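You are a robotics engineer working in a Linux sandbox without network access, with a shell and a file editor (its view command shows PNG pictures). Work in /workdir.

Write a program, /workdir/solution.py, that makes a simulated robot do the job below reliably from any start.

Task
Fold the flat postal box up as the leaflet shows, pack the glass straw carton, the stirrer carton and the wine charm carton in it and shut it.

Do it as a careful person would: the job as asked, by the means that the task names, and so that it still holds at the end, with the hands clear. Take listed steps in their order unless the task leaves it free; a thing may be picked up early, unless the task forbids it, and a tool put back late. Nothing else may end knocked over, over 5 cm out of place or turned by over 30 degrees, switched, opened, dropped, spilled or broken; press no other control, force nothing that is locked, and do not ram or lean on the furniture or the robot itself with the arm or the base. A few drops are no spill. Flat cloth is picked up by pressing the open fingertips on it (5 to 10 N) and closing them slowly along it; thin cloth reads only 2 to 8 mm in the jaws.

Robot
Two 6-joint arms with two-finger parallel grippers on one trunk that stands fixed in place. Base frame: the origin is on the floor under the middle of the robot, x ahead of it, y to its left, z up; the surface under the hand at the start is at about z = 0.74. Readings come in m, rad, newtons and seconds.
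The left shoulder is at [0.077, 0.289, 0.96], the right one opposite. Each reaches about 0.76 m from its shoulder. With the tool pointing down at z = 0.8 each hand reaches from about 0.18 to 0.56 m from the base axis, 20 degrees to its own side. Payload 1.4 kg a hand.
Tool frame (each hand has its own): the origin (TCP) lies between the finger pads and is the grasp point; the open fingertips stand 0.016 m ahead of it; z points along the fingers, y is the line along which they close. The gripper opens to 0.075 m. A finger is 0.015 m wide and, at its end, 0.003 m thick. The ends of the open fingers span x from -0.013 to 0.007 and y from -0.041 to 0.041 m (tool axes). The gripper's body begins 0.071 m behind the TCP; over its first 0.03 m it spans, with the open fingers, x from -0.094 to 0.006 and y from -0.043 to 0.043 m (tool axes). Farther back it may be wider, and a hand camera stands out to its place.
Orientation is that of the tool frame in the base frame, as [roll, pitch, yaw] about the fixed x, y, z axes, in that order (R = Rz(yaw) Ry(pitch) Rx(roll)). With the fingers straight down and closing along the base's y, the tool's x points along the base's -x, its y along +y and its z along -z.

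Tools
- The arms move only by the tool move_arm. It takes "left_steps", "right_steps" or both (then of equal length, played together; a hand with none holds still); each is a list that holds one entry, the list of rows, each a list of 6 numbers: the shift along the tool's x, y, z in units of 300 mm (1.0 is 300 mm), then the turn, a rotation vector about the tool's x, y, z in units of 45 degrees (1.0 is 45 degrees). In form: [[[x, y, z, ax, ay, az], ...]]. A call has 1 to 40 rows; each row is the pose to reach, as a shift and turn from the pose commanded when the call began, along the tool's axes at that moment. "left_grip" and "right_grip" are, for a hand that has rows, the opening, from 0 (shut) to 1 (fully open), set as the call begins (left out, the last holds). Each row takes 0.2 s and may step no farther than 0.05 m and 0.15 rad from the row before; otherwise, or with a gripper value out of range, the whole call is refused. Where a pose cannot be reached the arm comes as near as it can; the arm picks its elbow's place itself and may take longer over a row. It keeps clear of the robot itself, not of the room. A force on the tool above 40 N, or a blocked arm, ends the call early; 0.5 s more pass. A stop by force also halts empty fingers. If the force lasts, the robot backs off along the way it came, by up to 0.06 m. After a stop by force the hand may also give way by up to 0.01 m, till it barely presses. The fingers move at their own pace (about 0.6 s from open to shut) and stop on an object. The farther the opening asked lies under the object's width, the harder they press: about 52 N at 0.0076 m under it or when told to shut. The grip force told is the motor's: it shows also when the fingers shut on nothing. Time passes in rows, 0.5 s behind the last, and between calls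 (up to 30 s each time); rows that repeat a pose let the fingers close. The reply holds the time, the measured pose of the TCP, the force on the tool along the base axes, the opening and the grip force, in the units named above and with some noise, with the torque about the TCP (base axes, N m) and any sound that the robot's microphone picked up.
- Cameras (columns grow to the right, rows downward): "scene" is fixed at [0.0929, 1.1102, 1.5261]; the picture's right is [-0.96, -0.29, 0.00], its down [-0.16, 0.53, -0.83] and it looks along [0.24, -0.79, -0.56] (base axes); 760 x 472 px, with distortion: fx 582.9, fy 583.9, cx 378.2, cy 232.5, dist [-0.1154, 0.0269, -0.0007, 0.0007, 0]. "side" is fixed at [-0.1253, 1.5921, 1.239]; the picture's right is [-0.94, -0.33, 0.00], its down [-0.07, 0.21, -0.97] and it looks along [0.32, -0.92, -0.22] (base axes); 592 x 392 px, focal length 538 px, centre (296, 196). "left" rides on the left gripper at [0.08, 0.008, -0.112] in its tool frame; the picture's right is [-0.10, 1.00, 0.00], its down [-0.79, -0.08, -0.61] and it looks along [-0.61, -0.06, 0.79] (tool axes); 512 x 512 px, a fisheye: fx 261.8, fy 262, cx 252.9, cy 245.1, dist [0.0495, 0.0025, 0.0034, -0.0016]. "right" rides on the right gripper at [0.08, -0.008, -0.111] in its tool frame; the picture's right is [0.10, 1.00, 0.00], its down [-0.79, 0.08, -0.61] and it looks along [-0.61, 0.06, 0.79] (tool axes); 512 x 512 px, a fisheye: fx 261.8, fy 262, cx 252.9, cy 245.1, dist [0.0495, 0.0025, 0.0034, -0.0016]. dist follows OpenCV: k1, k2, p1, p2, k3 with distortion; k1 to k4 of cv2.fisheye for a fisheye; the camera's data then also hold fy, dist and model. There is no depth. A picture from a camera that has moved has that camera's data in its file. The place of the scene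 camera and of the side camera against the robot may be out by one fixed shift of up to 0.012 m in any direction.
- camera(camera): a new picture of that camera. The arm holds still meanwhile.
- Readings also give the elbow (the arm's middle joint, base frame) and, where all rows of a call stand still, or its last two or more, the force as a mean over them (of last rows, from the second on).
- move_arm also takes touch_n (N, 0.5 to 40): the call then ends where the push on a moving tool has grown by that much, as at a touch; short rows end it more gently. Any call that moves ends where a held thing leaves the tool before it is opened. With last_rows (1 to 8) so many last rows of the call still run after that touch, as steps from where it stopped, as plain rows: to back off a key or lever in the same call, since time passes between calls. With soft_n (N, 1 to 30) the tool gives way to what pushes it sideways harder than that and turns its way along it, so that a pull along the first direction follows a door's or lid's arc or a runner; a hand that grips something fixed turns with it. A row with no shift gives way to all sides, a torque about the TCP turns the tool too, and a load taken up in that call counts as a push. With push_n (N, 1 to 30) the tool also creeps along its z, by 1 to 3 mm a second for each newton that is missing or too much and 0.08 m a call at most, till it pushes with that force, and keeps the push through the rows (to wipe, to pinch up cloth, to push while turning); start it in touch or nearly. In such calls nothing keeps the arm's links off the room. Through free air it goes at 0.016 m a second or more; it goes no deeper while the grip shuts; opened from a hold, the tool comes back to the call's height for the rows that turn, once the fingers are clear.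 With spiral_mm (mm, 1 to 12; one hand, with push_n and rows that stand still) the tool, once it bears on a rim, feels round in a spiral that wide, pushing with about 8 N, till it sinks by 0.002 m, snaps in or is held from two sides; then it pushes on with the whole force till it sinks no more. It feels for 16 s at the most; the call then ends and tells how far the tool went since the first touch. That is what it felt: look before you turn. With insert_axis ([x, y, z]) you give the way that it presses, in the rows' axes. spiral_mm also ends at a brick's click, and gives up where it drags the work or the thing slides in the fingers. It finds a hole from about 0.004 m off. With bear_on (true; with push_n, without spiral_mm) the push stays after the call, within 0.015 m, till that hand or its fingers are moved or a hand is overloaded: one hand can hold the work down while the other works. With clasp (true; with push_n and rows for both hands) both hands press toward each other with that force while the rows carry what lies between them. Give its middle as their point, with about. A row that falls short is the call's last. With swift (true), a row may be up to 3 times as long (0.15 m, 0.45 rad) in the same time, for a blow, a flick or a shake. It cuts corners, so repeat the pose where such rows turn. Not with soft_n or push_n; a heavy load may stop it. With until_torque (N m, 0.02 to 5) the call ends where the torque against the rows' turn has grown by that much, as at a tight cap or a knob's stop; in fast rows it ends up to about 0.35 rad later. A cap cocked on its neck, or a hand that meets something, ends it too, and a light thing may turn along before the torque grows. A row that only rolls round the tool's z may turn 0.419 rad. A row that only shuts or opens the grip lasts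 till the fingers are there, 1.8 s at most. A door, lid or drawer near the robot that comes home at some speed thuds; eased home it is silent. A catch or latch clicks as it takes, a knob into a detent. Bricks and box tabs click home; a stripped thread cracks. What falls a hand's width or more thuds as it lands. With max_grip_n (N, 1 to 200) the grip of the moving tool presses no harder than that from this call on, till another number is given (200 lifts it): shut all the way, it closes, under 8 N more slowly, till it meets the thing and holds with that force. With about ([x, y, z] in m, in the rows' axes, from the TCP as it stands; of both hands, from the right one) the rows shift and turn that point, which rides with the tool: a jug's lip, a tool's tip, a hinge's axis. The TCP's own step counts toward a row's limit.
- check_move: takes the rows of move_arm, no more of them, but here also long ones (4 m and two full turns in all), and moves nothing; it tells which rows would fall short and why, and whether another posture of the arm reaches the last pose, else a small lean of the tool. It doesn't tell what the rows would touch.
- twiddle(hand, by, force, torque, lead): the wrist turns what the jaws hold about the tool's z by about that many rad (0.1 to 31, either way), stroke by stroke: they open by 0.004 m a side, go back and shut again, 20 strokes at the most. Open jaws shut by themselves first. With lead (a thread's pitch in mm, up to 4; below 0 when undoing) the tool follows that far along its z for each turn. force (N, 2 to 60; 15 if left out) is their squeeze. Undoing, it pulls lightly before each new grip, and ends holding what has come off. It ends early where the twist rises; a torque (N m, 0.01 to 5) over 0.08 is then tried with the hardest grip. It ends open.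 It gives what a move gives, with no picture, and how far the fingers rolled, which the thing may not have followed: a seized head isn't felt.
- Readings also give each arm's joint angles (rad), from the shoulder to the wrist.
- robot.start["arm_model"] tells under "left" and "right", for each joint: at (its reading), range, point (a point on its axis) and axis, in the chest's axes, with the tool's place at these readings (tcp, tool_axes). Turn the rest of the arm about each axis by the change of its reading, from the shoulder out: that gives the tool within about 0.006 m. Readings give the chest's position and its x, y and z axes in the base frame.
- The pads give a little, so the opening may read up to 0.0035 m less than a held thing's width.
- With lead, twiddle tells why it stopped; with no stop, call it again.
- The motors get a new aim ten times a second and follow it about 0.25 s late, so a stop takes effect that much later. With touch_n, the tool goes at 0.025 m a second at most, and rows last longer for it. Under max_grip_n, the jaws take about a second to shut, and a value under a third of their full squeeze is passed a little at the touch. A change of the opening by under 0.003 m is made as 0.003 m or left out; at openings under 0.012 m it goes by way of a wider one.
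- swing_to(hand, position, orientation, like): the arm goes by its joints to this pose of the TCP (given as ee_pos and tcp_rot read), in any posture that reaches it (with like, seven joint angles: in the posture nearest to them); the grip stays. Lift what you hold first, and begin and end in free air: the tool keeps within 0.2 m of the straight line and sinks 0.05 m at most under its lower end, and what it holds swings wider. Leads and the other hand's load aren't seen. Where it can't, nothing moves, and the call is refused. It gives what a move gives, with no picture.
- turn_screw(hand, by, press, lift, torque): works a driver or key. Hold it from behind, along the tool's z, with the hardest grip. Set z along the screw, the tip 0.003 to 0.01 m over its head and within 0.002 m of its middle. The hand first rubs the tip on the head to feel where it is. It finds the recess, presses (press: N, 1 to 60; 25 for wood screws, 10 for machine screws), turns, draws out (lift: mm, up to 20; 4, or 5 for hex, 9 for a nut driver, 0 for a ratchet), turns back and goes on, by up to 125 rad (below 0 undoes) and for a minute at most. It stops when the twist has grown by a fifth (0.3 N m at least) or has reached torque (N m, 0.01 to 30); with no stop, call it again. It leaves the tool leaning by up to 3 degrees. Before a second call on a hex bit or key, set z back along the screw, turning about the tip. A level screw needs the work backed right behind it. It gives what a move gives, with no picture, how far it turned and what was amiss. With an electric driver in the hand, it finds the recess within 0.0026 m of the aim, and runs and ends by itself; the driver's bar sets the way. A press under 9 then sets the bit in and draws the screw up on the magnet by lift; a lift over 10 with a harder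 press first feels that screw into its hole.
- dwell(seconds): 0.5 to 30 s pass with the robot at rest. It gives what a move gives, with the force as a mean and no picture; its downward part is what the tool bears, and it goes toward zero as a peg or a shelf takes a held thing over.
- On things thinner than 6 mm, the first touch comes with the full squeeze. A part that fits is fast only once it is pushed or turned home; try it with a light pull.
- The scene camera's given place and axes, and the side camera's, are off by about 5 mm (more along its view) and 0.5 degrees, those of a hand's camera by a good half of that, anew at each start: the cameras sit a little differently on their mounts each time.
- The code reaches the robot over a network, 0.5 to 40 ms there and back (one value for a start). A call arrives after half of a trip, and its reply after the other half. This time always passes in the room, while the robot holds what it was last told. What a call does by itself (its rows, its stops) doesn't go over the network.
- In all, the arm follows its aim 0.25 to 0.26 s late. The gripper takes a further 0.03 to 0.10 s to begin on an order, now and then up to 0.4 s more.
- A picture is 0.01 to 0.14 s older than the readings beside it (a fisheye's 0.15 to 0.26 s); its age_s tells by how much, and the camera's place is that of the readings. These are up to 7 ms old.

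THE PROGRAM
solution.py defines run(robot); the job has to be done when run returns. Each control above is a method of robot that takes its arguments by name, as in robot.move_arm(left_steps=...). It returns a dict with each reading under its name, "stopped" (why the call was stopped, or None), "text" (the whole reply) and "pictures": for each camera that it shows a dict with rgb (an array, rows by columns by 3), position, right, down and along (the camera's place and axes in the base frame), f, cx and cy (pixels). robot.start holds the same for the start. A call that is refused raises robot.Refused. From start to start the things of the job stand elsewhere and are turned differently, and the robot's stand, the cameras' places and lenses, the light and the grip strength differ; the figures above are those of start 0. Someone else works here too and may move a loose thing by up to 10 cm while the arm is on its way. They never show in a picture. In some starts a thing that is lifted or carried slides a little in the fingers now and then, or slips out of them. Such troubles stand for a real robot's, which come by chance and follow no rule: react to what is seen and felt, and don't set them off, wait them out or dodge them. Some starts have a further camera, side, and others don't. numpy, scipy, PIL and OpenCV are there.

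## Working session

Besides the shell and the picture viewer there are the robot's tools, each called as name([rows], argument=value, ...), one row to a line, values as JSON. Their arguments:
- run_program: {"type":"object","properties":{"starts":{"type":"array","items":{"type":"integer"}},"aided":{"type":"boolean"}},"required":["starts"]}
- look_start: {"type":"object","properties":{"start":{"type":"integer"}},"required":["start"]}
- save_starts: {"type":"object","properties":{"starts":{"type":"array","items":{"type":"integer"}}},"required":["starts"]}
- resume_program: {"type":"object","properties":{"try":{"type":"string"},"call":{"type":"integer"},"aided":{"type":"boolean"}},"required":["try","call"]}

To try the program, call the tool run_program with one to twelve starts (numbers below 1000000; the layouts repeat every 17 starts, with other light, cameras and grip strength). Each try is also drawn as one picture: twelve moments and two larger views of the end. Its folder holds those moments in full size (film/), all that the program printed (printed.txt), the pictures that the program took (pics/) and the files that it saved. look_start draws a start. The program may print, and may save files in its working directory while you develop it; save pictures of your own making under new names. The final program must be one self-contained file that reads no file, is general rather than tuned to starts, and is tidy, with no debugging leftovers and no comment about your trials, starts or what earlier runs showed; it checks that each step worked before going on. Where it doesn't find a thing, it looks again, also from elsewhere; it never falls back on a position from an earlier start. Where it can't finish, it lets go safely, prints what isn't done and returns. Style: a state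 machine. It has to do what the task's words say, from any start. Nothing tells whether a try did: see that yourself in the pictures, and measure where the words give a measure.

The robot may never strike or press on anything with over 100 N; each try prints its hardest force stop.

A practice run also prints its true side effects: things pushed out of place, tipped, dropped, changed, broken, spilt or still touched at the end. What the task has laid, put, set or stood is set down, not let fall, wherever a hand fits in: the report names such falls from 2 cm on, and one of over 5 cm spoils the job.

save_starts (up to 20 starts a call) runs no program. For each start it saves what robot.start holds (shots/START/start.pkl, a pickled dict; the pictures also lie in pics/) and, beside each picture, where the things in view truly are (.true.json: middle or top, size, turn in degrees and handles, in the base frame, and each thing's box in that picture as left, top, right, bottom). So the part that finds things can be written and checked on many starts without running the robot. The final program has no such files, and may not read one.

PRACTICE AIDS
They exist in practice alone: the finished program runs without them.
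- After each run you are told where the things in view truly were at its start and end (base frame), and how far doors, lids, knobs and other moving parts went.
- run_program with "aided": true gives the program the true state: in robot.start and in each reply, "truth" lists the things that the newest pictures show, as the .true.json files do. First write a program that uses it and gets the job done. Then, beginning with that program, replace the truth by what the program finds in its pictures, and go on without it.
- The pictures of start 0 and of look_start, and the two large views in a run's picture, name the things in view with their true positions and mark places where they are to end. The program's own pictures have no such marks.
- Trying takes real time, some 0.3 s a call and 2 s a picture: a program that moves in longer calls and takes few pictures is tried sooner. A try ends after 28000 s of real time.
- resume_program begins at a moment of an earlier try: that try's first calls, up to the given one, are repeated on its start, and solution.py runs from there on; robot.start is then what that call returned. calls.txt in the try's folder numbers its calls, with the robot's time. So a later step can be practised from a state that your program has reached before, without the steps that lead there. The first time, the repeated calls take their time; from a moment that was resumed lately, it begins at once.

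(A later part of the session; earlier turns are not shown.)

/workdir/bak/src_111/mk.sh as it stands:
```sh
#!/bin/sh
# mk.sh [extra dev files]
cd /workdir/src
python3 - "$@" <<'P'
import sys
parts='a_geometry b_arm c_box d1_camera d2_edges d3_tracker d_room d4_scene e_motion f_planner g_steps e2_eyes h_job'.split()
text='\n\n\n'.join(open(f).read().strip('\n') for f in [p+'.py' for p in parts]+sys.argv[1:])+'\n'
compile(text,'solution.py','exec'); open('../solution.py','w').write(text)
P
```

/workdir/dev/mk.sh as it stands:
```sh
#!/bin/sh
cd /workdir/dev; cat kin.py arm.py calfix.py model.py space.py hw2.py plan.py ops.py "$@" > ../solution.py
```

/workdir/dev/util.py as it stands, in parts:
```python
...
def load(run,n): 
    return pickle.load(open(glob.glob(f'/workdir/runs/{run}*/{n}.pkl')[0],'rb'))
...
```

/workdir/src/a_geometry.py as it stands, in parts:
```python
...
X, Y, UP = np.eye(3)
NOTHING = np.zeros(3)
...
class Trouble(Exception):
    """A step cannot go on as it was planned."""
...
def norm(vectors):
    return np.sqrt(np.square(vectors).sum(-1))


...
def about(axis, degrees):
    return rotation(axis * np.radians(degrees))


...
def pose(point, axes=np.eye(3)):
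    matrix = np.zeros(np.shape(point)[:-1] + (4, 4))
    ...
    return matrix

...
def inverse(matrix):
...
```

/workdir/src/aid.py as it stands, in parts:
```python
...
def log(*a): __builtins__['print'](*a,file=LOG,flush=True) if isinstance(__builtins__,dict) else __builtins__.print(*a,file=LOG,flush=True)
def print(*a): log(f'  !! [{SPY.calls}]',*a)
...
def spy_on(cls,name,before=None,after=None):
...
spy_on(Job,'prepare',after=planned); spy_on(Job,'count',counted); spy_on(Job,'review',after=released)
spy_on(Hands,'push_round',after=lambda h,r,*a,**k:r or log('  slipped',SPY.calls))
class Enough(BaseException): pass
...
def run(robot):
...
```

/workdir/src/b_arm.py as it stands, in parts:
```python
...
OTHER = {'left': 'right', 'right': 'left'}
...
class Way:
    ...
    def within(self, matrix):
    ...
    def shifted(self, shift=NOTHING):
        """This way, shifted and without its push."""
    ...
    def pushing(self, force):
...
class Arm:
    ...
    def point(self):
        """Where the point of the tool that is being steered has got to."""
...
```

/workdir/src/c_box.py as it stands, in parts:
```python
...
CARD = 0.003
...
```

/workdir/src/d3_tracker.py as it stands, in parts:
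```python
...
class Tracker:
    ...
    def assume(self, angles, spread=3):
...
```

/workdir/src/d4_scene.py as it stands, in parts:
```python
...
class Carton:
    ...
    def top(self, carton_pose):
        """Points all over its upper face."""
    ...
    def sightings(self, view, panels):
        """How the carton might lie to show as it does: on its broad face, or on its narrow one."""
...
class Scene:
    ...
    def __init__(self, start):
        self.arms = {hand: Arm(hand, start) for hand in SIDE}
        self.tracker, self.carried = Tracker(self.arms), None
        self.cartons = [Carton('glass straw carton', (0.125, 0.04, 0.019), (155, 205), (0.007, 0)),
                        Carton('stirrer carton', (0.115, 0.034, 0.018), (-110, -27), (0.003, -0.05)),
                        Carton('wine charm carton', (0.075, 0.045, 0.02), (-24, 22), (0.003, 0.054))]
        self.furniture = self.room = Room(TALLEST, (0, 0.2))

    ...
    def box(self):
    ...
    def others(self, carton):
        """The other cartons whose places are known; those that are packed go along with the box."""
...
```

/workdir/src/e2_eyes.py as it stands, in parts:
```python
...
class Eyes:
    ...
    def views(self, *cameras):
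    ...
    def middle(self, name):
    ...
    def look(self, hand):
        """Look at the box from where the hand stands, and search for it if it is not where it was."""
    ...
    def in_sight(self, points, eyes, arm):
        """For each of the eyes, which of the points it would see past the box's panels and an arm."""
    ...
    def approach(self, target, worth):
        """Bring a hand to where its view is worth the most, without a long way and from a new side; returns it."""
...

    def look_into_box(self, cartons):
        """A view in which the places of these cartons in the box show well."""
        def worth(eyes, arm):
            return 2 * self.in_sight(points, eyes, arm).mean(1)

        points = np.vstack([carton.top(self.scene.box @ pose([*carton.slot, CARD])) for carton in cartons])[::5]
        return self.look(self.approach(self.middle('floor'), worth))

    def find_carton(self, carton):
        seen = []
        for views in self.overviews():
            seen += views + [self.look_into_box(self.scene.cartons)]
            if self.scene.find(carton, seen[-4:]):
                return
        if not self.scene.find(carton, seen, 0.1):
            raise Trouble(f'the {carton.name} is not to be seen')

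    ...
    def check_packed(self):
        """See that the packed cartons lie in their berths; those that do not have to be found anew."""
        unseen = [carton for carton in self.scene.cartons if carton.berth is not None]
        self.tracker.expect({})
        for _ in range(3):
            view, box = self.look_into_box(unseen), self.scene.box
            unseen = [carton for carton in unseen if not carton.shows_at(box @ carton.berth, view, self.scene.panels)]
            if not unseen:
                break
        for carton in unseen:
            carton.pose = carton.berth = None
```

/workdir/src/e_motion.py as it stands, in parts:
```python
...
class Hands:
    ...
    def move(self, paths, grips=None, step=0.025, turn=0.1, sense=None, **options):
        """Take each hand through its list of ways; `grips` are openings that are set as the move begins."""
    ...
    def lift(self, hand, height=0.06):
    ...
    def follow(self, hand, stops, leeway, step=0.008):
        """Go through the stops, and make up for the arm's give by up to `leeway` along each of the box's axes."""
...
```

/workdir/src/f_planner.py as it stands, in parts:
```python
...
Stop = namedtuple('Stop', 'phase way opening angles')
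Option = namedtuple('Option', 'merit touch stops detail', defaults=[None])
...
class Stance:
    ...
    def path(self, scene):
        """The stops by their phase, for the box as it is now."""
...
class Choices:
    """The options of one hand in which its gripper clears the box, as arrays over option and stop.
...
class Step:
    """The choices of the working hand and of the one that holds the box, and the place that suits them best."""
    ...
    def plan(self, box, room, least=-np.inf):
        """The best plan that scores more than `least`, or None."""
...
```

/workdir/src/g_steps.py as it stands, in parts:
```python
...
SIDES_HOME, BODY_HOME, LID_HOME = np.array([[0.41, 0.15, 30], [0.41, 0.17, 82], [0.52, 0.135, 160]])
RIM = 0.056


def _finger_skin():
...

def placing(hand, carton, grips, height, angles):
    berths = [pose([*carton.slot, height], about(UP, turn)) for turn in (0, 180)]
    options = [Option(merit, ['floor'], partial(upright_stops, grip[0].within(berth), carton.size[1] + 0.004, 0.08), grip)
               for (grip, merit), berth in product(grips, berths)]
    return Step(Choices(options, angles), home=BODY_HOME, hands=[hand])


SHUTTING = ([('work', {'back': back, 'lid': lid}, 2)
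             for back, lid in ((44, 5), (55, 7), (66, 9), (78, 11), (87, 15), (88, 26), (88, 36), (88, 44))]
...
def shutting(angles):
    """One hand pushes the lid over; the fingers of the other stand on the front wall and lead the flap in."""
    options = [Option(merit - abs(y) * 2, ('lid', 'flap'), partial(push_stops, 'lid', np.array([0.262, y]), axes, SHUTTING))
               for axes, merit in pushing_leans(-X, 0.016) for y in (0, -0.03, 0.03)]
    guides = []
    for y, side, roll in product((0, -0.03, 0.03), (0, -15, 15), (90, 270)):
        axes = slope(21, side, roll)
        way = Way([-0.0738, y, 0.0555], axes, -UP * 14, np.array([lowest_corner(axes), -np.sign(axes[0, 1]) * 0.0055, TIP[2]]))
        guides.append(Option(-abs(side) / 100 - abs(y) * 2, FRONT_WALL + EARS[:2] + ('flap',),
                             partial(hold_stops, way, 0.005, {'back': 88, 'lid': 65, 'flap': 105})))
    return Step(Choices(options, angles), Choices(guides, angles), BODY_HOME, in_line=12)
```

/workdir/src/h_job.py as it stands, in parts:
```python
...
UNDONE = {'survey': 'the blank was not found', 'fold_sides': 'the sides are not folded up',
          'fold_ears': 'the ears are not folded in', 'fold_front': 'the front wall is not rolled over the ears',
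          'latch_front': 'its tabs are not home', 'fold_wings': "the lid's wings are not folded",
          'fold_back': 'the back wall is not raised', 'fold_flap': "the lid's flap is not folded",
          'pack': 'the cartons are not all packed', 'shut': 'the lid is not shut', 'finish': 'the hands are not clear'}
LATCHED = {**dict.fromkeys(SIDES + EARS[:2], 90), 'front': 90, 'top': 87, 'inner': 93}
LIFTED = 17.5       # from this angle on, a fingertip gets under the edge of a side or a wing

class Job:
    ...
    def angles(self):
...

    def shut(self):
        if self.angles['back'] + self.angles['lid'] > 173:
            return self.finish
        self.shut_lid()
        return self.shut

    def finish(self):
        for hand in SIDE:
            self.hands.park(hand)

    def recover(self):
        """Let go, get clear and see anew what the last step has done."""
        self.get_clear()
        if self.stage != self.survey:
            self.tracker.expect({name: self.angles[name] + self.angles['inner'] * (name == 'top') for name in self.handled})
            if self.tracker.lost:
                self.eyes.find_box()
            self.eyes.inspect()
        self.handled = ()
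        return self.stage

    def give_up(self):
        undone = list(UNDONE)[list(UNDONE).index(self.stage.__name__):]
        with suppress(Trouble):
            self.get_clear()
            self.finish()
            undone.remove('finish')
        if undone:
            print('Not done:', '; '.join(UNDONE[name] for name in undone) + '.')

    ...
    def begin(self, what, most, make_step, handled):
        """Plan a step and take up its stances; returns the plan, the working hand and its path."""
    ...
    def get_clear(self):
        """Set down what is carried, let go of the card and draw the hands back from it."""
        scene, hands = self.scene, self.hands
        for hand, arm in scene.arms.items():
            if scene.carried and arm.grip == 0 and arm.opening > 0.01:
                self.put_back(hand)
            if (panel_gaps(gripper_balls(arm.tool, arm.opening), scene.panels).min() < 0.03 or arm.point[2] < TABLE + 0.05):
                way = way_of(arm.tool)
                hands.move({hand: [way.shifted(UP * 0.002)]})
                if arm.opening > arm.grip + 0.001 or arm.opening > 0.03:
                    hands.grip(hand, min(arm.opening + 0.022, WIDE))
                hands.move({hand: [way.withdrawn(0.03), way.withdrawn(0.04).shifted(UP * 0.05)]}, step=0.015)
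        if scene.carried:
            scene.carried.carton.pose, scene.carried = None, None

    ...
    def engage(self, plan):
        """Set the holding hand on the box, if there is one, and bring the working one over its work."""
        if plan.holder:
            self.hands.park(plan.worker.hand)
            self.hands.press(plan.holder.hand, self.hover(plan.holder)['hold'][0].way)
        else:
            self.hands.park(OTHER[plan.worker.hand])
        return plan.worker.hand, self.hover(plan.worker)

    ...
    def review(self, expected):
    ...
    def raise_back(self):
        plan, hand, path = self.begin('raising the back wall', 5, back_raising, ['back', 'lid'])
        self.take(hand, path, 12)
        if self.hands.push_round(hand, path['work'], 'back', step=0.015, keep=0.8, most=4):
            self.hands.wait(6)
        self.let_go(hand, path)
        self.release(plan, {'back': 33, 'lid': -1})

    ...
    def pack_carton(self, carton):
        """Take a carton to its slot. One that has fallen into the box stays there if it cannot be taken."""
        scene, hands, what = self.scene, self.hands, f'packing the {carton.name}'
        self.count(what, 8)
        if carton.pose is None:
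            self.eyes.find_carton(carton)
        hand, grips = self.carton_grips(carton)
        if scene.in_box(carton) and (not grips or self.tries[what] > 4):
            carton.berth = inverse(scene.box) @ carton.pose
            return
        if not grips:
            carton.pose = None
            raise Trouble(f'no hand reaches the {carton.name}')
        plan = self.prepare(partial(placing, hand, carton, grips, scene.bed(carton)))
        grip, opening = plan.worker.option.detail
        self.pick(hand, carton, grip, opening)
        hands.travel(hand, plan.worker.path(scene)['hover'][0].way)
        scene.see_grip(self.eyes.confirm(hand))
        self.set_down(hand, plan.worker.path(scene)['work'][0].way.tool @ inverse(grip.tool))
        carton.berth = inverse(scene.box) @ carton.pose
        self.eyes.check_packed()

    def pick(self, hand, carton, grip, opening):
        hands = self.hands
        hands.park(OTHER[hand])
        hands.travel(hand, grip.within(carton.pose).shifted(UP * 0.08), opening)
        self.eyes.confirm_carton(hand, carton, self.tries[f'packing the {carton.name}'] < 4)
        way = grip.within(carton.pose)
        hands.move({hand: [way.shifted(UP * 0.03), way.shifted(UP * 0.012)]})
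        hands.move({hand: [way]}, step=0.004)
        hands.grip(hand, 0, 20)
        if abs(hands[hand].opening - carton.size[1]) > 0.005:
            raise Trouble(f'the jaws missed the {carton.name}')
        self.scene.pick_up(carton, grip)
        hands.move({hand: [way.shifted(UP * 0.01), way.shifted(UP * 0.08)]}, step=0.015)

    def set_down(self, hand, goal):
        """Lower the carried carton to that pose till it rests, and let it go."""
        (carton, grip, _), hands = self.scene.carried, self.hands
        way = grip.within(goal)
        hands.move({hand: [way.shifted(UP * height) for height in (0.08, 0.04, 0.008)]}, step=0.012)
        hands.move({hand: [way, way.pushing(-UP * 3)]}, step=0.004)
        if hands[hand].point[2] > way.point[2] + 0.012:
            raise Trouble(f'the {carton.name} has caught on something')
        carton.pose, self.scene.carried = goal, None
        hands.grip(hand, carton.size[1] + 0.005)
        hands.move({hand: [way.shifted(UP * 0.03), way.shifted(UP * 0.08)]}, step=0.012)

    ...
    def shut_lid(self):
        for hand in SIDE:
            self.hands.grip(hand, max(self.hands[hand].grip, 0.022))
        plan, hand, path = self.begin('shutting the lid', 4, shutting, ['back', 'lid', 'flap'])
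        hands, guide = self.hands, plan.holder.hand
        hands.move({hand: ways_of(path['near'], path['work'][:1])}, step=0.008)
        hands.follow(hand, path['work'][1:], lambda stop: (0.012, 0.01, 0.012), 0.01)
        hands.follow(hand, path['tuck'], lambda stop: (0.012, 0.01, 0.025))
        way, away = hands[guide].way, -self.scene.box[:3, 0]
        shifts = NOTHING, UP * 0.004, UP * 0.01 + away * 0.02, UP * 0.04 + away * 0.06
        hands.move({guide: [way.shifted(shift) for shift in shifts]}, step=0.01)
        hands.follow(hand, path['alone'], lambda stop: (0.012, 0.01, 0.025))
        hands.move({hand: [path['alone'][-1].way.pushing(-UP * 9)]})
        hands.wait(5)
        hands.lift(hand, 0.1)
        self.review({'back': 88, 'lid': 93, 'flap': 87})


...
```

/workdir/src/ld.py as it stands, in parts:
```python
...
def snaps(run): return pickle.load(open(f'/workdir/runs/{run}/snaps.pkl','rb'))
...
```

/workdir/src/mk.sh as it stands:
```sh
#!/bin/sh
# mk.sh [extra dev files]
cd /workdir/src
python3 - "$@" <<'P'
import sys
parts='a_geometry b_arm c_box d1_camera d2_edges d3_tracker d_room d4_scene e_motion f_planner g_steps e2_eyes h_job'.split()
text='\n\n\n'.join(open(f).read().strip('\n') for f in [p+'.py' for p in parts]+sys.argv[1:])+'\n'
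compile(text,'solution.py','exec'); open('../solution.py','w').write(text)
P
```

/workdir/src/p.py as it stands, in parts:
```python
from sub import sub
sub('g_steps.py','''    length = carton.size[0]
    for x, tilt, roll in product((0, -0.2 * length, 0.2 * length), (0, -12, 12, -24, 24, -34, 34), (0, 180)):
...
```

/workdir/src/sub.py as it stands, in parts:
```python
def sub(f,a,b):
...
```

View /workdir/v/a.png

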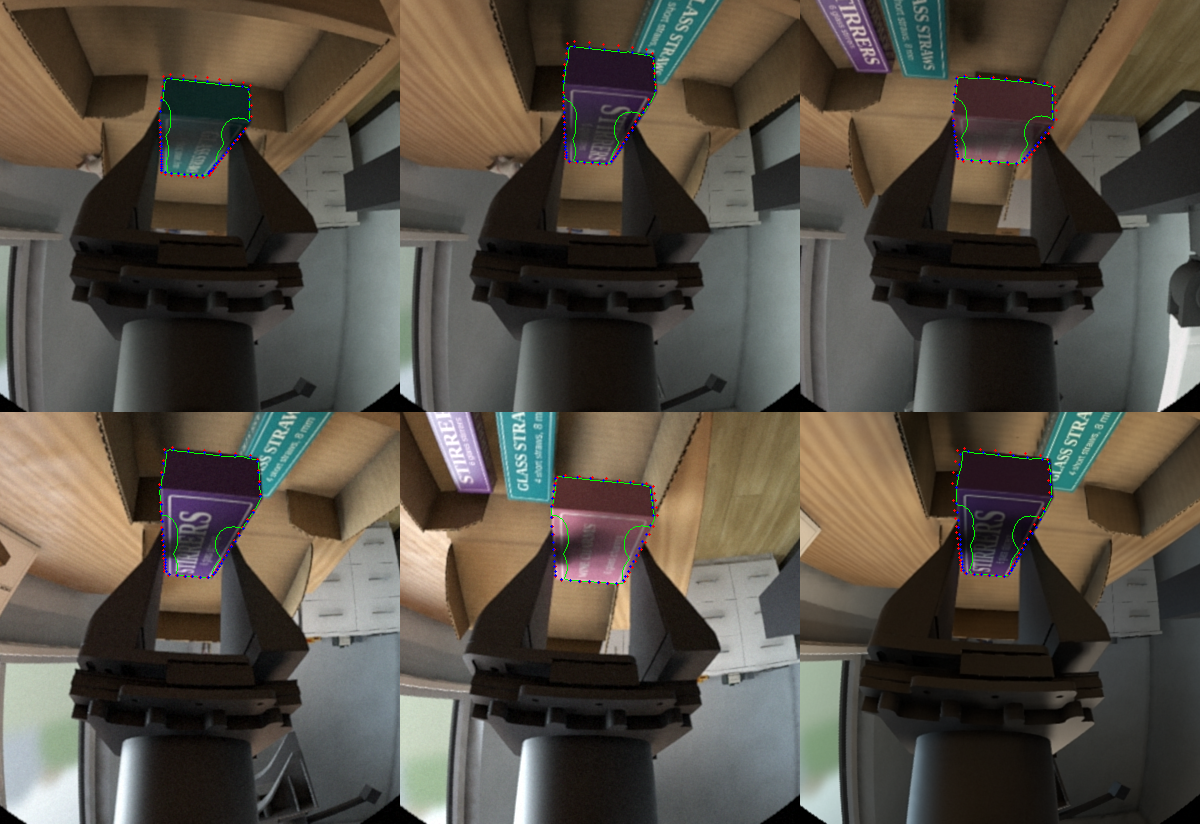

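```bash
cd /workdir/src; cat > /tmp/e1.py <<'E'
from sub import sub
sub('d4_scene.py',"(155, 205), (0.007, 0))","(155, 205), (0.013, 0))")
sub('d4_scene.py',"(-110, -27), (0.003, -0.05))","(-110, -27), (0.007, -0.05))")
sub('d4_scene.py',"(-24, 22), (0.003, 0.054))","(-24, 22), (0.01, 0.054))")
sub('g_steps.py','''def placing(hand, carton, grips, height, angles):
    berths = [pose([*carton.slot, height], about(UP, turn)) for turn in (0, 180)]
    options = [Option(merit, ['floor'], partial(upright_stops, grip[0].within(berth), carton.size[1] + 0.004, 0.08), grip)
               for (grip, merit), berth in product(grips, berths)]
''','''def lowering_stops(way, aside, opening, angles):
    """Come down beside a way, and go over to it just above the ground."""
    yield Stop('hover', way.shifted(aside + UP * 0.08), opening, angles)
    for shift in [aside + UP * height for height in (0.065, 0.04, 0.012)] + [UP * 0.012, UP * 0.005]:
        yield Stop('near', way.shifted(shift), opening, angles)
    yield Stop('work', way, opening, angles)


def placing(hand, carton, grips, height, angles):
    berths, opening = [pose([*carton.slot, height], about(UP, turn)) for turn in (0, 180)], carton.size[1] + 0.004
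    options = [Option(merit, ['floor'], partial(lowering_stops, grip[0].within(berth), PAST_EARS, opening), grip)
               for (grip, merit), berth in product(grips, berths)]
''')
sub('g_steps.py',"RIM = 0.056\n","RIM = 0.056\nPAST_EARS = -0.008 * X      # cartons go down ahead of their slots, clear of the back ears\n")
sub('g_steps.py','''    return Step(Choices(options, angles), Choices(guides, angles), BODY_HOME, in_line=12)''',
'''    flap_is_in = angles['back'] + angles['lid'] > NEARLY_SHUT
    return Step(Choices(options, angles), None if flap_is_in else Choices(guides, angles), BODY_HOME, in_line=12)''')
sub('g_steps.py',"SHUTTING = ([","NEARLY_SHUT, QUITE_SHUT = 160, 173      # the angles of the back wall and of the lid together\nSHUTTING = ([")
sub('h_job.py','''        self.set_down(hand, plan.worker.path(scene)['work'][0].way.tool @ inverse(grip.tool))
''','''        goal = plan.worker.path(scene)['work'][0].way.tool @ inverse(grip.tool)
        self.set_down(hand, goal, scene.box[:3, :3] @ PAST_EARS)
''')
sub('h_job.py','''    def set_down(self, hand, goal):
        """Lower the carried carton to that pose till it rests, and let it go."""
        (carton, grip, _), hands = self.scene.carried, self.hands
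        way = grip.within(goal)
        hands.move({hand: [way.shifted(UP * height) for height in (0.08, 0.04, 0.008)]}, step=0.012)
        hands.move({hand: [way, way.pushing(-UP * 3)]}, step=0.004)
        if hands[hand].point[2] > way.point[2] + 0.012:
            raise Trouble(f'the {carton.name} has caught on something')
        carton.pose, self.scene.carried = goal, None
        hands.grip(hand, carton.size[1] + 0.005)
''','''    def set_down(self, hand, goal, aside=NOTHING):
        """Lower the carried carton to that pose till it rests, and let it go."""
        (carton, grip, _), hands = self.scene.carried, self.hands
        hands.follow(hand, lowering_stops(grip.within(goal), aside, 0, {}), lambda stop: (0.011, 0.011, 0.004))
        way = hands[hand].way
        hands.move({hand: [way.pushing(-UP * 3)]})
        if hands[hand].point[2] > grip.within(goal).point[2] + 0.012:
            raise Trouble(f'the {carton.name} has caught on something')
        carton.pose, self.scene.carried = goal, None
        hands.grip(hand, carton.size[1] + 0.005)
''')
sub('h_job.py','''        hands.move({hand: [way]}, step=0.004)
        hands.grip(hand, 0, 20)
''','''        hands.move({hand: [way]}, step=0.004)
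        if hands[hand].point[2] > way.point[2] + 0.009:
            raise Trouble(f'the fingers have not come down beside the {carton.name}')
        hands.grip(hand, 0, 20)
''')
sub('h_job.py',"if scene.carried and arm.grip == 0 and arm.opening > 0.01:","if scene.carried and arm.grip == 0 and abs(arm.opening - scene.carried.carton.size[1]) < 0.006:")
sub('h_job.py','''    def shut(self):
        if self.angles['back'] + self.angles['lid'] > 173:
            return self.finish
        self.shut_lid()
        return self.shut
''','''    def shut(self):
        self.shut_lid()
        return self.check_lid

    def check_lid(self):
        """The packed cartons show if the lid has sprung up again."""
        self.tracker.assume(SPRUNG)
        self.review({'lid': SPRUNG['lid'], 'flap': SPRUNG['flap']} if self.eyes.sees_into_box() else SHUT)
        down = self.angles['back'] + self.angles['lid']
        return self.finish if down > QUITE_SHUT else self.shut if down > NEARLY_SHUT else self.reopen

    def reopen(self):
        """Straighten the lid, and lay those cartons anew that are long enough to be in the flap's way."""
        if self.angles['lid'] > 35:
            self.raise_back()
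            return self.reopen
        for carton in self.scene.others(None):
            if carton.size[0] > 0.1:
                carton.berth = None
        return self.fold_flap
''')
sub('h_job.py','''          'pack': 'the cartons are not all packed', 'shut': 'the lid is not shut', 'finish': 'the hands are not clear'}''',
'''          'pack': 'the cartons are not all packed', 'shut': 'the lid is not shut', 'check_lid': 'the lid is not shut',
          'reopen': 'the lid is not shut', 'finish': 'the hands are not clear'}''')
sub('h_job.py',"LIFTED = 17.5 ","SHUT, SPRUNG = {'back': 88, 'lid': 93, 'flap': 87}, {'back': 36, 'lid': 45, 'flap': 80}\nLIFTED = 17.5 ")
sub('h_job.py',"'; '.join(UNDONE[name] for name in undone) + '.')","'; '.join(dict.fromkeys(UNDONE[name] for name in undone)) + '.')")
sub('h_job.py',"        if self.stage != self.survey:\n","        if self.stage not in (self.survey, self.check_lid):\n")
sub('h_job.py',"{'back': 33, 'lid': -1})","{'back': 33, 'lid': 0.62 * self.angles['lid'] - 1})")
sub('h_job.py','''        plan, hand, path = self.begin('shutting the lid', 4, shutting, ['back', 'lid', 'flap'])
        hands, guide = self.hands, plan.holder.hand
''','''        plan, hand, path = self.begin('shutting the lid', 4, shutting, SHUT)
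        hands, self.stage = self.hands, self.check_lid
''')
sub('h_job.py','''        way, away = hands[guide].way, -self.scene.box[:3, 0]
        shifts = NOTHING, UP * 0.004, UP * 0.01 + away * 0.02, UP * 0.04 + away * 0.06
        hands.move({guide: [way.shifted(shift) for shift in shifts]}, step=0.01)
''','''        if plan.holder:
            way, away = hands[OTHER[hand]].way, -self.scene.box[:3, 0]
            shifts = NOTHING, UP * 0.004, UP * 0.01 + away * 0.02, UP * 0.04 + away * 0.06
            hands.move({OTHER[hand]: [way.shifted(shift) for shift in shifts]}, step=0.01)
''')
sub('h_job.py','''        hands.lift(hand, 0.1)
        self.review({'back': 88, 'lid': 93, 'flap': 87})
''','''        hands.lift(hand, 0.1)
''')
sub('e2_eyes.py','''    def look_into_box(self, cartons):
        """A view in which the places of these cartons in the box show well."""
        def worth(eyes, arm):
            return 2 * self.in_sight(points, eyes, arm).mean(1)

        points = np.vstack([carton.top(self.scene.box @ pose([*carton.slot, CARD])) for carton in cartons])[::5]
        return self.look(self.approach(self.middle('floor'), worth))
''','''    def approach_slots(self, cartons, height=0):
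        """Bring a hand to where the places of these cartons in the box show well, that much higher than it needs."""
        def worth(eyes, arm):
            return 2 * self.in_sight(points, eyes, arm).mean(1)

        points = np.vstack([carton.top(self.scene.box @ pose([*carton.slot, CARD])) for carton in cartons])[::5]
        return self.approach(self.middle('floor') + UP * height, worth)

    def sees_into_box(self):
        """Whether any carton shows in the box from above."""
        view, = self.views(self.approach_slots(self.scene.cartons, RIM))
        return any(sighting.merit > 0.1 and norm((sighting.pose - self.scene.box)[:2, 3]) < 0.11
                   for carton in self.scene.cartons for sighting in carton.sightings(view, self.scene.panels))
''')
sub('e2_eyes.py',"[self.look_into_box(self.scene.cartons)]","[self.look(self.approach_slots(self.scene.cartons))]")
sub('e2_eyes.py',"view, box = self.look_into_box(unseen), self.scene.box","view, box = self.look(self.approach_slots(unseen)), self.scene.box")
sub('aid.py',"spy_on(Hands,'push_round'","spy_on(Eyes,'sees_into_box',after=lambda e,r:log(f'   [{SPY.calls}] sees into box',r,'open' if r else ''))\nspy_on(Hands,'push_round'")
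E
python3 /tmp/e1.py 2>&1 || (cp /tmp/e1.py . && python3 e1.py; rm e1.py); grep -n "look_into_box" *.py | head; python3 tr.py 111_start41 1098 1146 back,lid,flap | cut -c1-200; python3 -c "
import pickle;S=pickle.load(open('/workdir/runs/111_start41/snaps.pkl','rb'));print([(c,S[c]['state']) for c in S if c>900])"
```

```text
Traceback (most recent call last):
  File "/tmp/e1.py", line 1, in <module>
    from sub import sub
ModuleNotFoundError: No module named 'sub'
1098 dw 32 nan 79 box(1.6,6.5,0.1) | l [238.3 46.4 290. ] e[ 0.8 -0.7 5.1] F[0. 0. 0.] o74.9 | r [-64.1 26. 155.3] e[-0.8 -1. -2.1] F[0. 0. 0.] o74.9 
1100 mo 32 nan 79 box(2.2,4.1,0.6) 
1101 mo 32 nan 79 box(2.2,4.1,0.6) 
1102 mo 32 nan 79 box(2.2,4.1,0.6) | r [-63.6 23.1 155.3] e[nan nan nan] F[0. 0. 0.] o5.3 
1103 mo 32 nan 79 box(2.2,4.1,0.6) | r [-73.8 0. 115.5] e[-0.3 -1.2 0.3] F[0. 0. 0.] o5.3 
1104 dw 32 nan 79 box(2.2,4.1,0.6) 
1106 mo 32 nan 79 box(1.9,4.0,0.6) | r [-73.8 0. 55.5] e[-1.4 -0.4 0.3] F[ 0. 0. -14.] o4.6 
1107 mo 32 nan 79 box(1.9,4.0,0.6) | l [238.4 45.6 290. ] e[nan nan nan] F[0. 0. 0.] o0.0 
1108 mo nan -1 79 box(1.9,3.9,0.5) | l [249.3 36.9 145.1] e[-1.3 1.9 -1.5] F[0. 0. 0.] o0.0 
1109 dw nan -1 79 box(1.9,3.9,0.5) 
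1111 mo nan -0 79 box(2.9,4.9,0.6) | l [235. 36.9 96.1] e[ 1.6 0.7 -1.6] F[0. 0. 0.] o0.0 | r [-72.8 0.9 55.5] e[-2.3 -1.1 0.3] F[ 0. 0. -14.] o4.9 
1112 mo nan 2 79 box(2.9,4.9,0.6) | l [202.3 36.9 136.8] e[-7. 0.8 3.5] F[-1.5 -0. 1.3] o0.0 | r [-72.8 0.9 55.5] e[-2.3 -1.1 0.3] F[ 0. 0. -14.] o4.6 
1113 mo nan 2 79 box(2.9,4.9,0.6) | l [205.9 35.8 134.6] e[-4.7 2.7 4.9] F[-1.5 -0. 1.3] o0.0 | r [-72.8 0.9 55.5] e[-2.3 -1.1 0.3] F[ 0. 0. -14.] o4.9 
1114 mo nan 3 79 box(2.9,4.9,0.6) | l [176. 35.2 156.3] e[nan nan nan] F[-1.8 0. 0.9] o0.0 | r [-72.8 0.9 55.5] e[-2.3 -1.1 0.3] F[ 0. 0. -14.] o4.6 
1115 mo nan 5 79 box(2.9,4.9,0.6) | l [137.6 32. 163.6] e[-8.1 2.2 2.5] F[-1.9 0. 0.5] o0.0 
1116 mo nan 6 79 box(2.9,4.9,0.6) | l [ 98.8 32.1 172.4] e[nan nan nan] F[-2. 0. 0.] o0.0 
1117 mo nan 9 79 box(2.9,4.9,0.6) | l [ 66.7 27.6 170.2] e[-3.7 2.8 0.5] F[-2. -0. -0.4] o0.0 
1118 mo nan 21 79 box(2.9,4.9,0.6) | l [ 39.7 27.3 164.1] e[-1.1 2.5 -0.3] F[-1.8 -0. -0.8] o0.0 
1119 mo nan 32 79 box(2.9,4.9,0.6) | l [ 18.2 27.5 155.3] e[-0.7 1.8 -1. ] F[-1.7 -0. -1.1] o0.0 
1120 mo nan 41 79 box(2.9,4.9,0.6) | l [ 3.3 27.9 146.1] e[-0.7 1.6 -3. ] F[-1.5 -0. -1.3] o0.0 
1121 mo nan 47 79 box(2.9,4.9,0.6) | l [ -7.1 30. 136.3] e[ 0.6 -0.4 -2.3] F[-1.3 -0. -1.5] o0.0 
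1122 mo nan 52 82 box(3.2,5.0,0.8) | l [-15.9 30.2 128.2] e[ 2.9 -1. -1.8] F[-1.6 0. -2.3] o0.0 
1123 mo nan 60 92 box(3.2,5.0,0.8) | l [-24.7 30.7 118.1] e[ 2.3 -1.1 -4.6] F[-1.8 -0. -3.1] o0.0 
1124 mo nan 62 94 box(3.2,5.0,0.8) | l [-30.7 30.9 109.2] e[ 6.3 -1. 0.7] F[-1.8 -0. -4. ] o0.0 | r [-72.8 0.9 55.5] e[-2.7 -1.2 0.1] F[ 0. 0. -14.] o3.8 
1125 mo nan 67 100 box(2.9,4.9,0.4) | l [-33.5 31. 106. ] e[ 4.8 -1. -4.7] F[-1.8 -0. -4. ] o0.0 | r [-72.8 0.9 55.5] e[-2.5 -1. 0.2] F[ 0. 0. -14.] o4.6 
1126 mo nan 73 102 box(2.9,4.9,0.4) | l [-38.1 30.9 97.4] e[ 5. 0.1 -8.1] F[-1.6 -0. -4.9] o0.0 
1127 mo nan 73 102 box(2.9,4.9,0.4) | l [-38.2 30.3 100.4] e[ 4.9 3. -9. ] F[-1.6 -0. -4.9] o0.0 
1128 mo nan 78 101 box(2.9,4.9,0.4) | l [-41.7 27.8 90.5] e[ 6. 6. -9.7] F[-1.2 -0. -5.9] o0.0 
1129 mo 90 78 97 box(3.1,5.1,0.7) | r [-132.8 0.9 95.5] e[-1.8 -0.6 -2.9] F[0. 0. 0.] o5.3 
1130 mo 91 84 95 box(2.9,5.4,0.5) | l [-39.8 30. 69.7] e[ 4.6 5.9 -4. ] F[-0.6 -0. -6. ] o0.0 
1131 mo 91 84 95 box(2.9,5.4,0.5) | l [-41.7 25.2 72.6] e[ 5.1 11.2 -6.8] F[-0.6 -0. -6. ] o0.0 
1132 mo 91 84 95 box(1.9,4.7,0.9) | l [-44. 20.7 75.4] e[ 5.9 14.5 -9.6] F[-0.6 -0. -6. ] o0.0 
1133 mo 91 84 95 box(1.9,4.7,0.9) | l [-47.1 20. 67.8] e[ 9.1 15.2 -2.7] F[-0.1 -0. -6. ] o0.0 
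1134 mo 91 84 95 box(-6.2,-2.1,1.4) | l [-49.6 20. 63.8] e[1.5 9.6 1. ] F[-0.1 -0. -6. ] o0.0 
1135 mo 91 84 95 box(-6.2,-2.1,1.4) | l [-46.4 20.9 59.8] e[-1.3 8.6 4.8] F[-0.1 -0. -6. ] o0.0 
1136 mo 91 85 95 box(-6.2,-2.1,1.4) | l [-42.1 21.3 56.1] e[-5.3 8.1 8.4] F[-0.1 -0. -6. ] o0.0 
1137 mo 91 85 95 box(-6.2,-2.1,1.4) | l [-38.1 21.7 52.5] e[-7. 6.4 12.2] F[-0.1 -0. -6. ] o0.0 
1138 mo 91 85 95 box(-6.2,-2.1,1.4) | l [-41.6 30. 59.4] e[-4. -1. 5.6] F[ 0. 0. -9.] o0.0 
1139 dw 91 85 95 box(-6.2,-2.1,1.4) 
1140 mo nan 48 80 box(-6.9,-2.2,1.4) | l [-41.6 30. 159.4] e[-0.8 -0.3 2.7] F[0. 0. 0.] o0.0 
1141 mo 37 44 80 box(-7.0,-2.2,1.2) | l [ 0.3 40.2 128.8] e[-0.8 -0.2 0.4] F[0. 0. 0.] o74.5 
1142 dw 37 44 80 box(-7.0,-2.2,1.2) 
1144 mo nan 44 80 box(1.1,3.8,0.8) | r [-44.5 -39.5 114.1] e[-0.4 -1.1 1.1] F[0. 0. 0.] o74.5 
1145 dw nan 44 80 box(1.1,3.8,0.8) 
[(902, 'fold_wings'), (950, 'fold_back'), (973, 'fold_flap'), (992, 'pack'), (1019, 'pack'), (1052, 'pack'), (1081, 'pack'), (1099, 'pack'), (1158, 'shut'), (1217, 'shut'), (1276, 'shut')]
```

```bash
cd /workdir/src; cat > x.py <<'E'
RESUME=[('111_start41',1099)]
def experiment(job):
    for c,s in zip(job.scene.cartons,((0.013,0),(0.007,-0.05),(0.01,0.054))): c.slot=s
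    job.run()
E
./mk.sh truth.py aid.py x.py
```

```text
(no output)
```

resume_program(try="111_start41", call=1099, aided=true)

```text
start 41: the program ran to its end; ended at 2043 s after 54 calls; force stops 0; side effects: none; picture: runs/112_start41/film.png
truly, at the start (base frame, m): flat postal box middle [0.462, 0.085, 0.741], turned -64.0 degrees; glass straw carton middle [0.49, -0.207, 0.753], turned 54.0 degrees; flat postal box inside top [0.463, 0.086, 0.743], turned -64.0 degrees; stirrer carton middle [0.548, -0.254, 0.753], turned 51.0 degrees; wine charm carton middle [0.605, -0.3, 0.754], turned 48.0 degrees; flat postal box inner wall middle [0.316, 0.014, 0.741], turned to -0.0 degrees (shut 90.0, open 0.0); flat postal box wall top middle [0.342, 0.027, 0.741], turned to -0.0 degrees (shut 90.0, open 0.0); flat postal box left front ear middle [0.314, 0.155, 0.741], turned to -0.0 degrees (shut 90.0, open 0.0); flat postal box front wall middle [0.369, 0.04, 0.741], turned to -0.0 degrees (shut 90.0, open 0.0); flat postal box left side middle [0.406, 0.2, 0.741], turned to 0.0 degrees (shut 90.0, open 0.0); flat postal box right front ear middle [0.425, -0.075, 0.741], turned to -0.0 degrees (shut 90.0, open 0.0); flat postal box right side middle [0.518, -0.03, 0.741], turned to 0.0 degrees (shut 90.0, open 0.0); flat postal box left back ear middle [0.498, 0.245, 0.741], turned to 0.0 degrees (shut 90.0, open 0.0); flat postal box back wall middle [0.555, 0.13, 0.741], turned to -0.0 degrees (shut 90.0, open 0.0); flat postal box right back ear middle [0.61, 0.014, 0.741], turned to 0.0 degrees (shut 90.0, open 0.0)
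truly, at the end (base frame, m): flat postal box middle [0.381, 0.142, 0.741], turned -7.0 degrees; glass straw carton middle [0.379, 0.14, 0.752], turned 81.0 degrees; flat postal box inside top [0.381, 0.143, 0.743], turned -7.0 degrees; stirrer carton middle [0.427, 0.134, 0.752], turned 82.0 degrees; wine charm carton middle [0.325, 0.146, 0.753], turned 83.0 degrees; flat postal box left back ear middle [0.318, 0.223, 0.768], turned to 90.1 degrees (shut 90.0, open 0.0); flat postal box back wall middle [0.39, 0.219, 0.768], turned to 86.5 degrees (shut 90.0, open 0.0); flat postal box lid middle [0.382, 0.152, 0.812], turned to 79.2 degrees (shut 90.0, open 0.0); flat postal box right back ear middle [0.461, 0.205, 0.768], turned to 91.5 degrees (shut 90.0, open 0.0); flat postal box left lid wing middle [0.289, 0.155, 0.794], turned to 100.7 degrees (shut 90.0, open 0.0); white order tray middle [0.55, -0.253, 0.746], turned 51.0 degrees; flat postal box left side middle [0.28, 0.154, 0.768], turned to 89.1 degrees (shut 90.0, open 0.0); flat postal box right lid wing middle [0.475, 0.133, 0.794], turned to 98.3 degrees (shut 90.0, open 0.0); flat postal box lid flap middle [0.373, 0.079, 0.808], turned to 93.5 degrees (shut 90.0, open 0.0); flat postal box wall top middle [0.372, 0.069, 0.795], turned to 87.1 degrees (shut 90.0, open 0.0); flat postal box front wall middle [0.372, 0.065, 0.768], turned to 89.5 degrees (shut 90.0, open 0.0)
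truly, parts that move: flat postal box inner wall turns from 90 (shut) to 0 (open) degrees: -0 at the start, -0.1 to 109.9 on the way, 92.1 at the end; flat postal box wall top turns from 90 (shut) to 0 (open) degrees: -0 at the start, -0.3 to 98.5 on the way, 87.1 at the end; flat postal box left front ear turns from 90 (shut) to 0 (open) degrees: -0 at the start, -73.3 to 160.4 on the way, 89.6 at the end; flat postal box front wall turns from 90 (shut) to 0 (open) degrees: -0 at the start, -3.2 to 90.6 on the way, 89.5 at the end; flat postal box left side turns from 90 (shut) to 0 (open) degrees: 0 at the start, 0 to 159.6 on the way, 89.1 at the end; flat postal box right front ear turns from 90 (shut) to 0 (open) degrees: -0 at the start, -75.5 to 160.8 on the way, 89.6 at the end; flat postal box right side turns from 90 (shut) to 0 (open) degrees: 0 at the start, 0 to 160.3 on the way, 90.7 at the end; flat postal box left back ear turns from 90 (shut) to 0 (open) degrees: 0 at the start, -73.3 to 160.8 on the way, 90.1 at the end
```

```bash
cd /workdir/src; cat ../runs/112_start41/log.txt | cut -c1-220; python3 tr.py 112_start41 1128 1160 back,lid,flap left| cut -c1-160
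```

```text
resume ('111_start41', 1099)
[1101] t=1968 cpu=1 shutting the lid
   [1142] sees into box False 
   plan 1.4 l z[-0.5 -0.3 -0.8] at [ 0.38  0.15 81.66] -> ^91 ^86 ^102 | back 88/86 lid 92/79 flap 88/94 | r1.2 l0.5 l0.5 r0.9 l0.8 err 8 2 -0.1
end [1153] t=2043 cpu=3 inner=92 top=87 ear_lf=90 front=90 side_l=89 ear_rf=90 side_r=91 ear_lb=90 back=86 ear_rb=92 wing_l=101 lid=79 flap=94 wing_r=98
1128 mo nan 78 100 box(2.8,4.9,0.4) | l [-39.8 27.5 89.3] e[ 4.7 6.4 -9.3] F[-1.2 -0. -5.9] o0.0 
1129 mo 90 79 97 box(2.9,5.1,0.7) 
1130 mo 91 84 95 box(2.8,5.4,0.5) | l [-39.8 30. 69.7] e[ 3.6 6.3 -4.2] F[-0.6 0. -6. ] o0.0 
1131 mo 91 84 95 box(2.8,5.4,0.5) | l [-42.4 25.5 72.7] e[ 5.9 10.5 -6.8] F[-0.6 0. -6. ] o0.0 
1132 mo 91 84 95 box(0.9,4.0,1.4) | l [-44.7 21.3 75.4] e[ 5.3 13. -9.3] F[-0.6 0. -6. ] o0.0 
1133 mo 91 84 95 box(0.9,4.0,1.4) | l [-46.9 20. 67.6] e[ 7.4 14.5 -2.4] F[-0.1 0. -6. ] o0.0 
1134 mo 91 84 95 box(-4.5,-0.1,1.6) | l [-48.4 20. 63.5] e[ 1.7 11. 1.2] F[-0.1 0. -6. ] o0.0 
1135 mo 91 84 95 box(-4.5,-0.1,1.6) | l [-46.2 20. 59.7] e[ 0.2 10.8 5. ] F[-0.1 0. -6. ] o0.0 
1136 mo 91 84 95 box(-4.5,-0.1,1.6) | l [-43. 20. 55.9] e[-3.1 10.5 8.7] F[-0.1 0. -6. ] o0.0 
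1137 mo 89 86 93 box(-4.5,-0.1,1.6) | l [-41.6 30. 59.4] e[-2. 1. 5.5] F[ 0. 0. -9.] o0.0 
1138 dw 89 86 93 box(-4.8,-0.1,1.6) 
1139 mo nan 79 94 box(-4.9,-0.2,1.4) | l [-41.6 30. 159.4] e[-0.5 2.5 3.2] F[0. 0. 0.] o0.0 
1140 mo nan 79 94 box(-5.0,-0.3,1.4) | l [ 25.5 64.3 211.3] e[ 1.5 -0.9 2.3] F[0. 0. 0.] o74.5 
1141 dw nan 79 94 box(-5.0,-0.3,1.4) 
1143 mo 86 79 94 box(-4.8,-0.1,1.6) | l [ 0.3 40.2 128.8] e[-0.3 1.2 -0.7] F[0. 0. 0.] o74.5 
1144 dw 86 79 94 box(-4.8,-0.1,1.6) 
1146 mo nan 79 94 box(3.0,4.6,0.5) 
1147 dw nan 79 94 box(3.0,4.6,0.5) 
1149 mo nan 79 94 box(2.6,4.6,0.4) | l [ -3.8 63.8 197. ] e[ 0.5 -0.1 0.7] F[0. 0. 0.] o74.5 
1150 dw nan 79 94 box(2.6,4.6,0.4) 
1152 mo nan 79 94 box(-3.3,7.4,0.0) | l [242. 48.9 290. ] e[ 0.1 1.1 -1.1] F[0. 0. 0.] o74.5 
```

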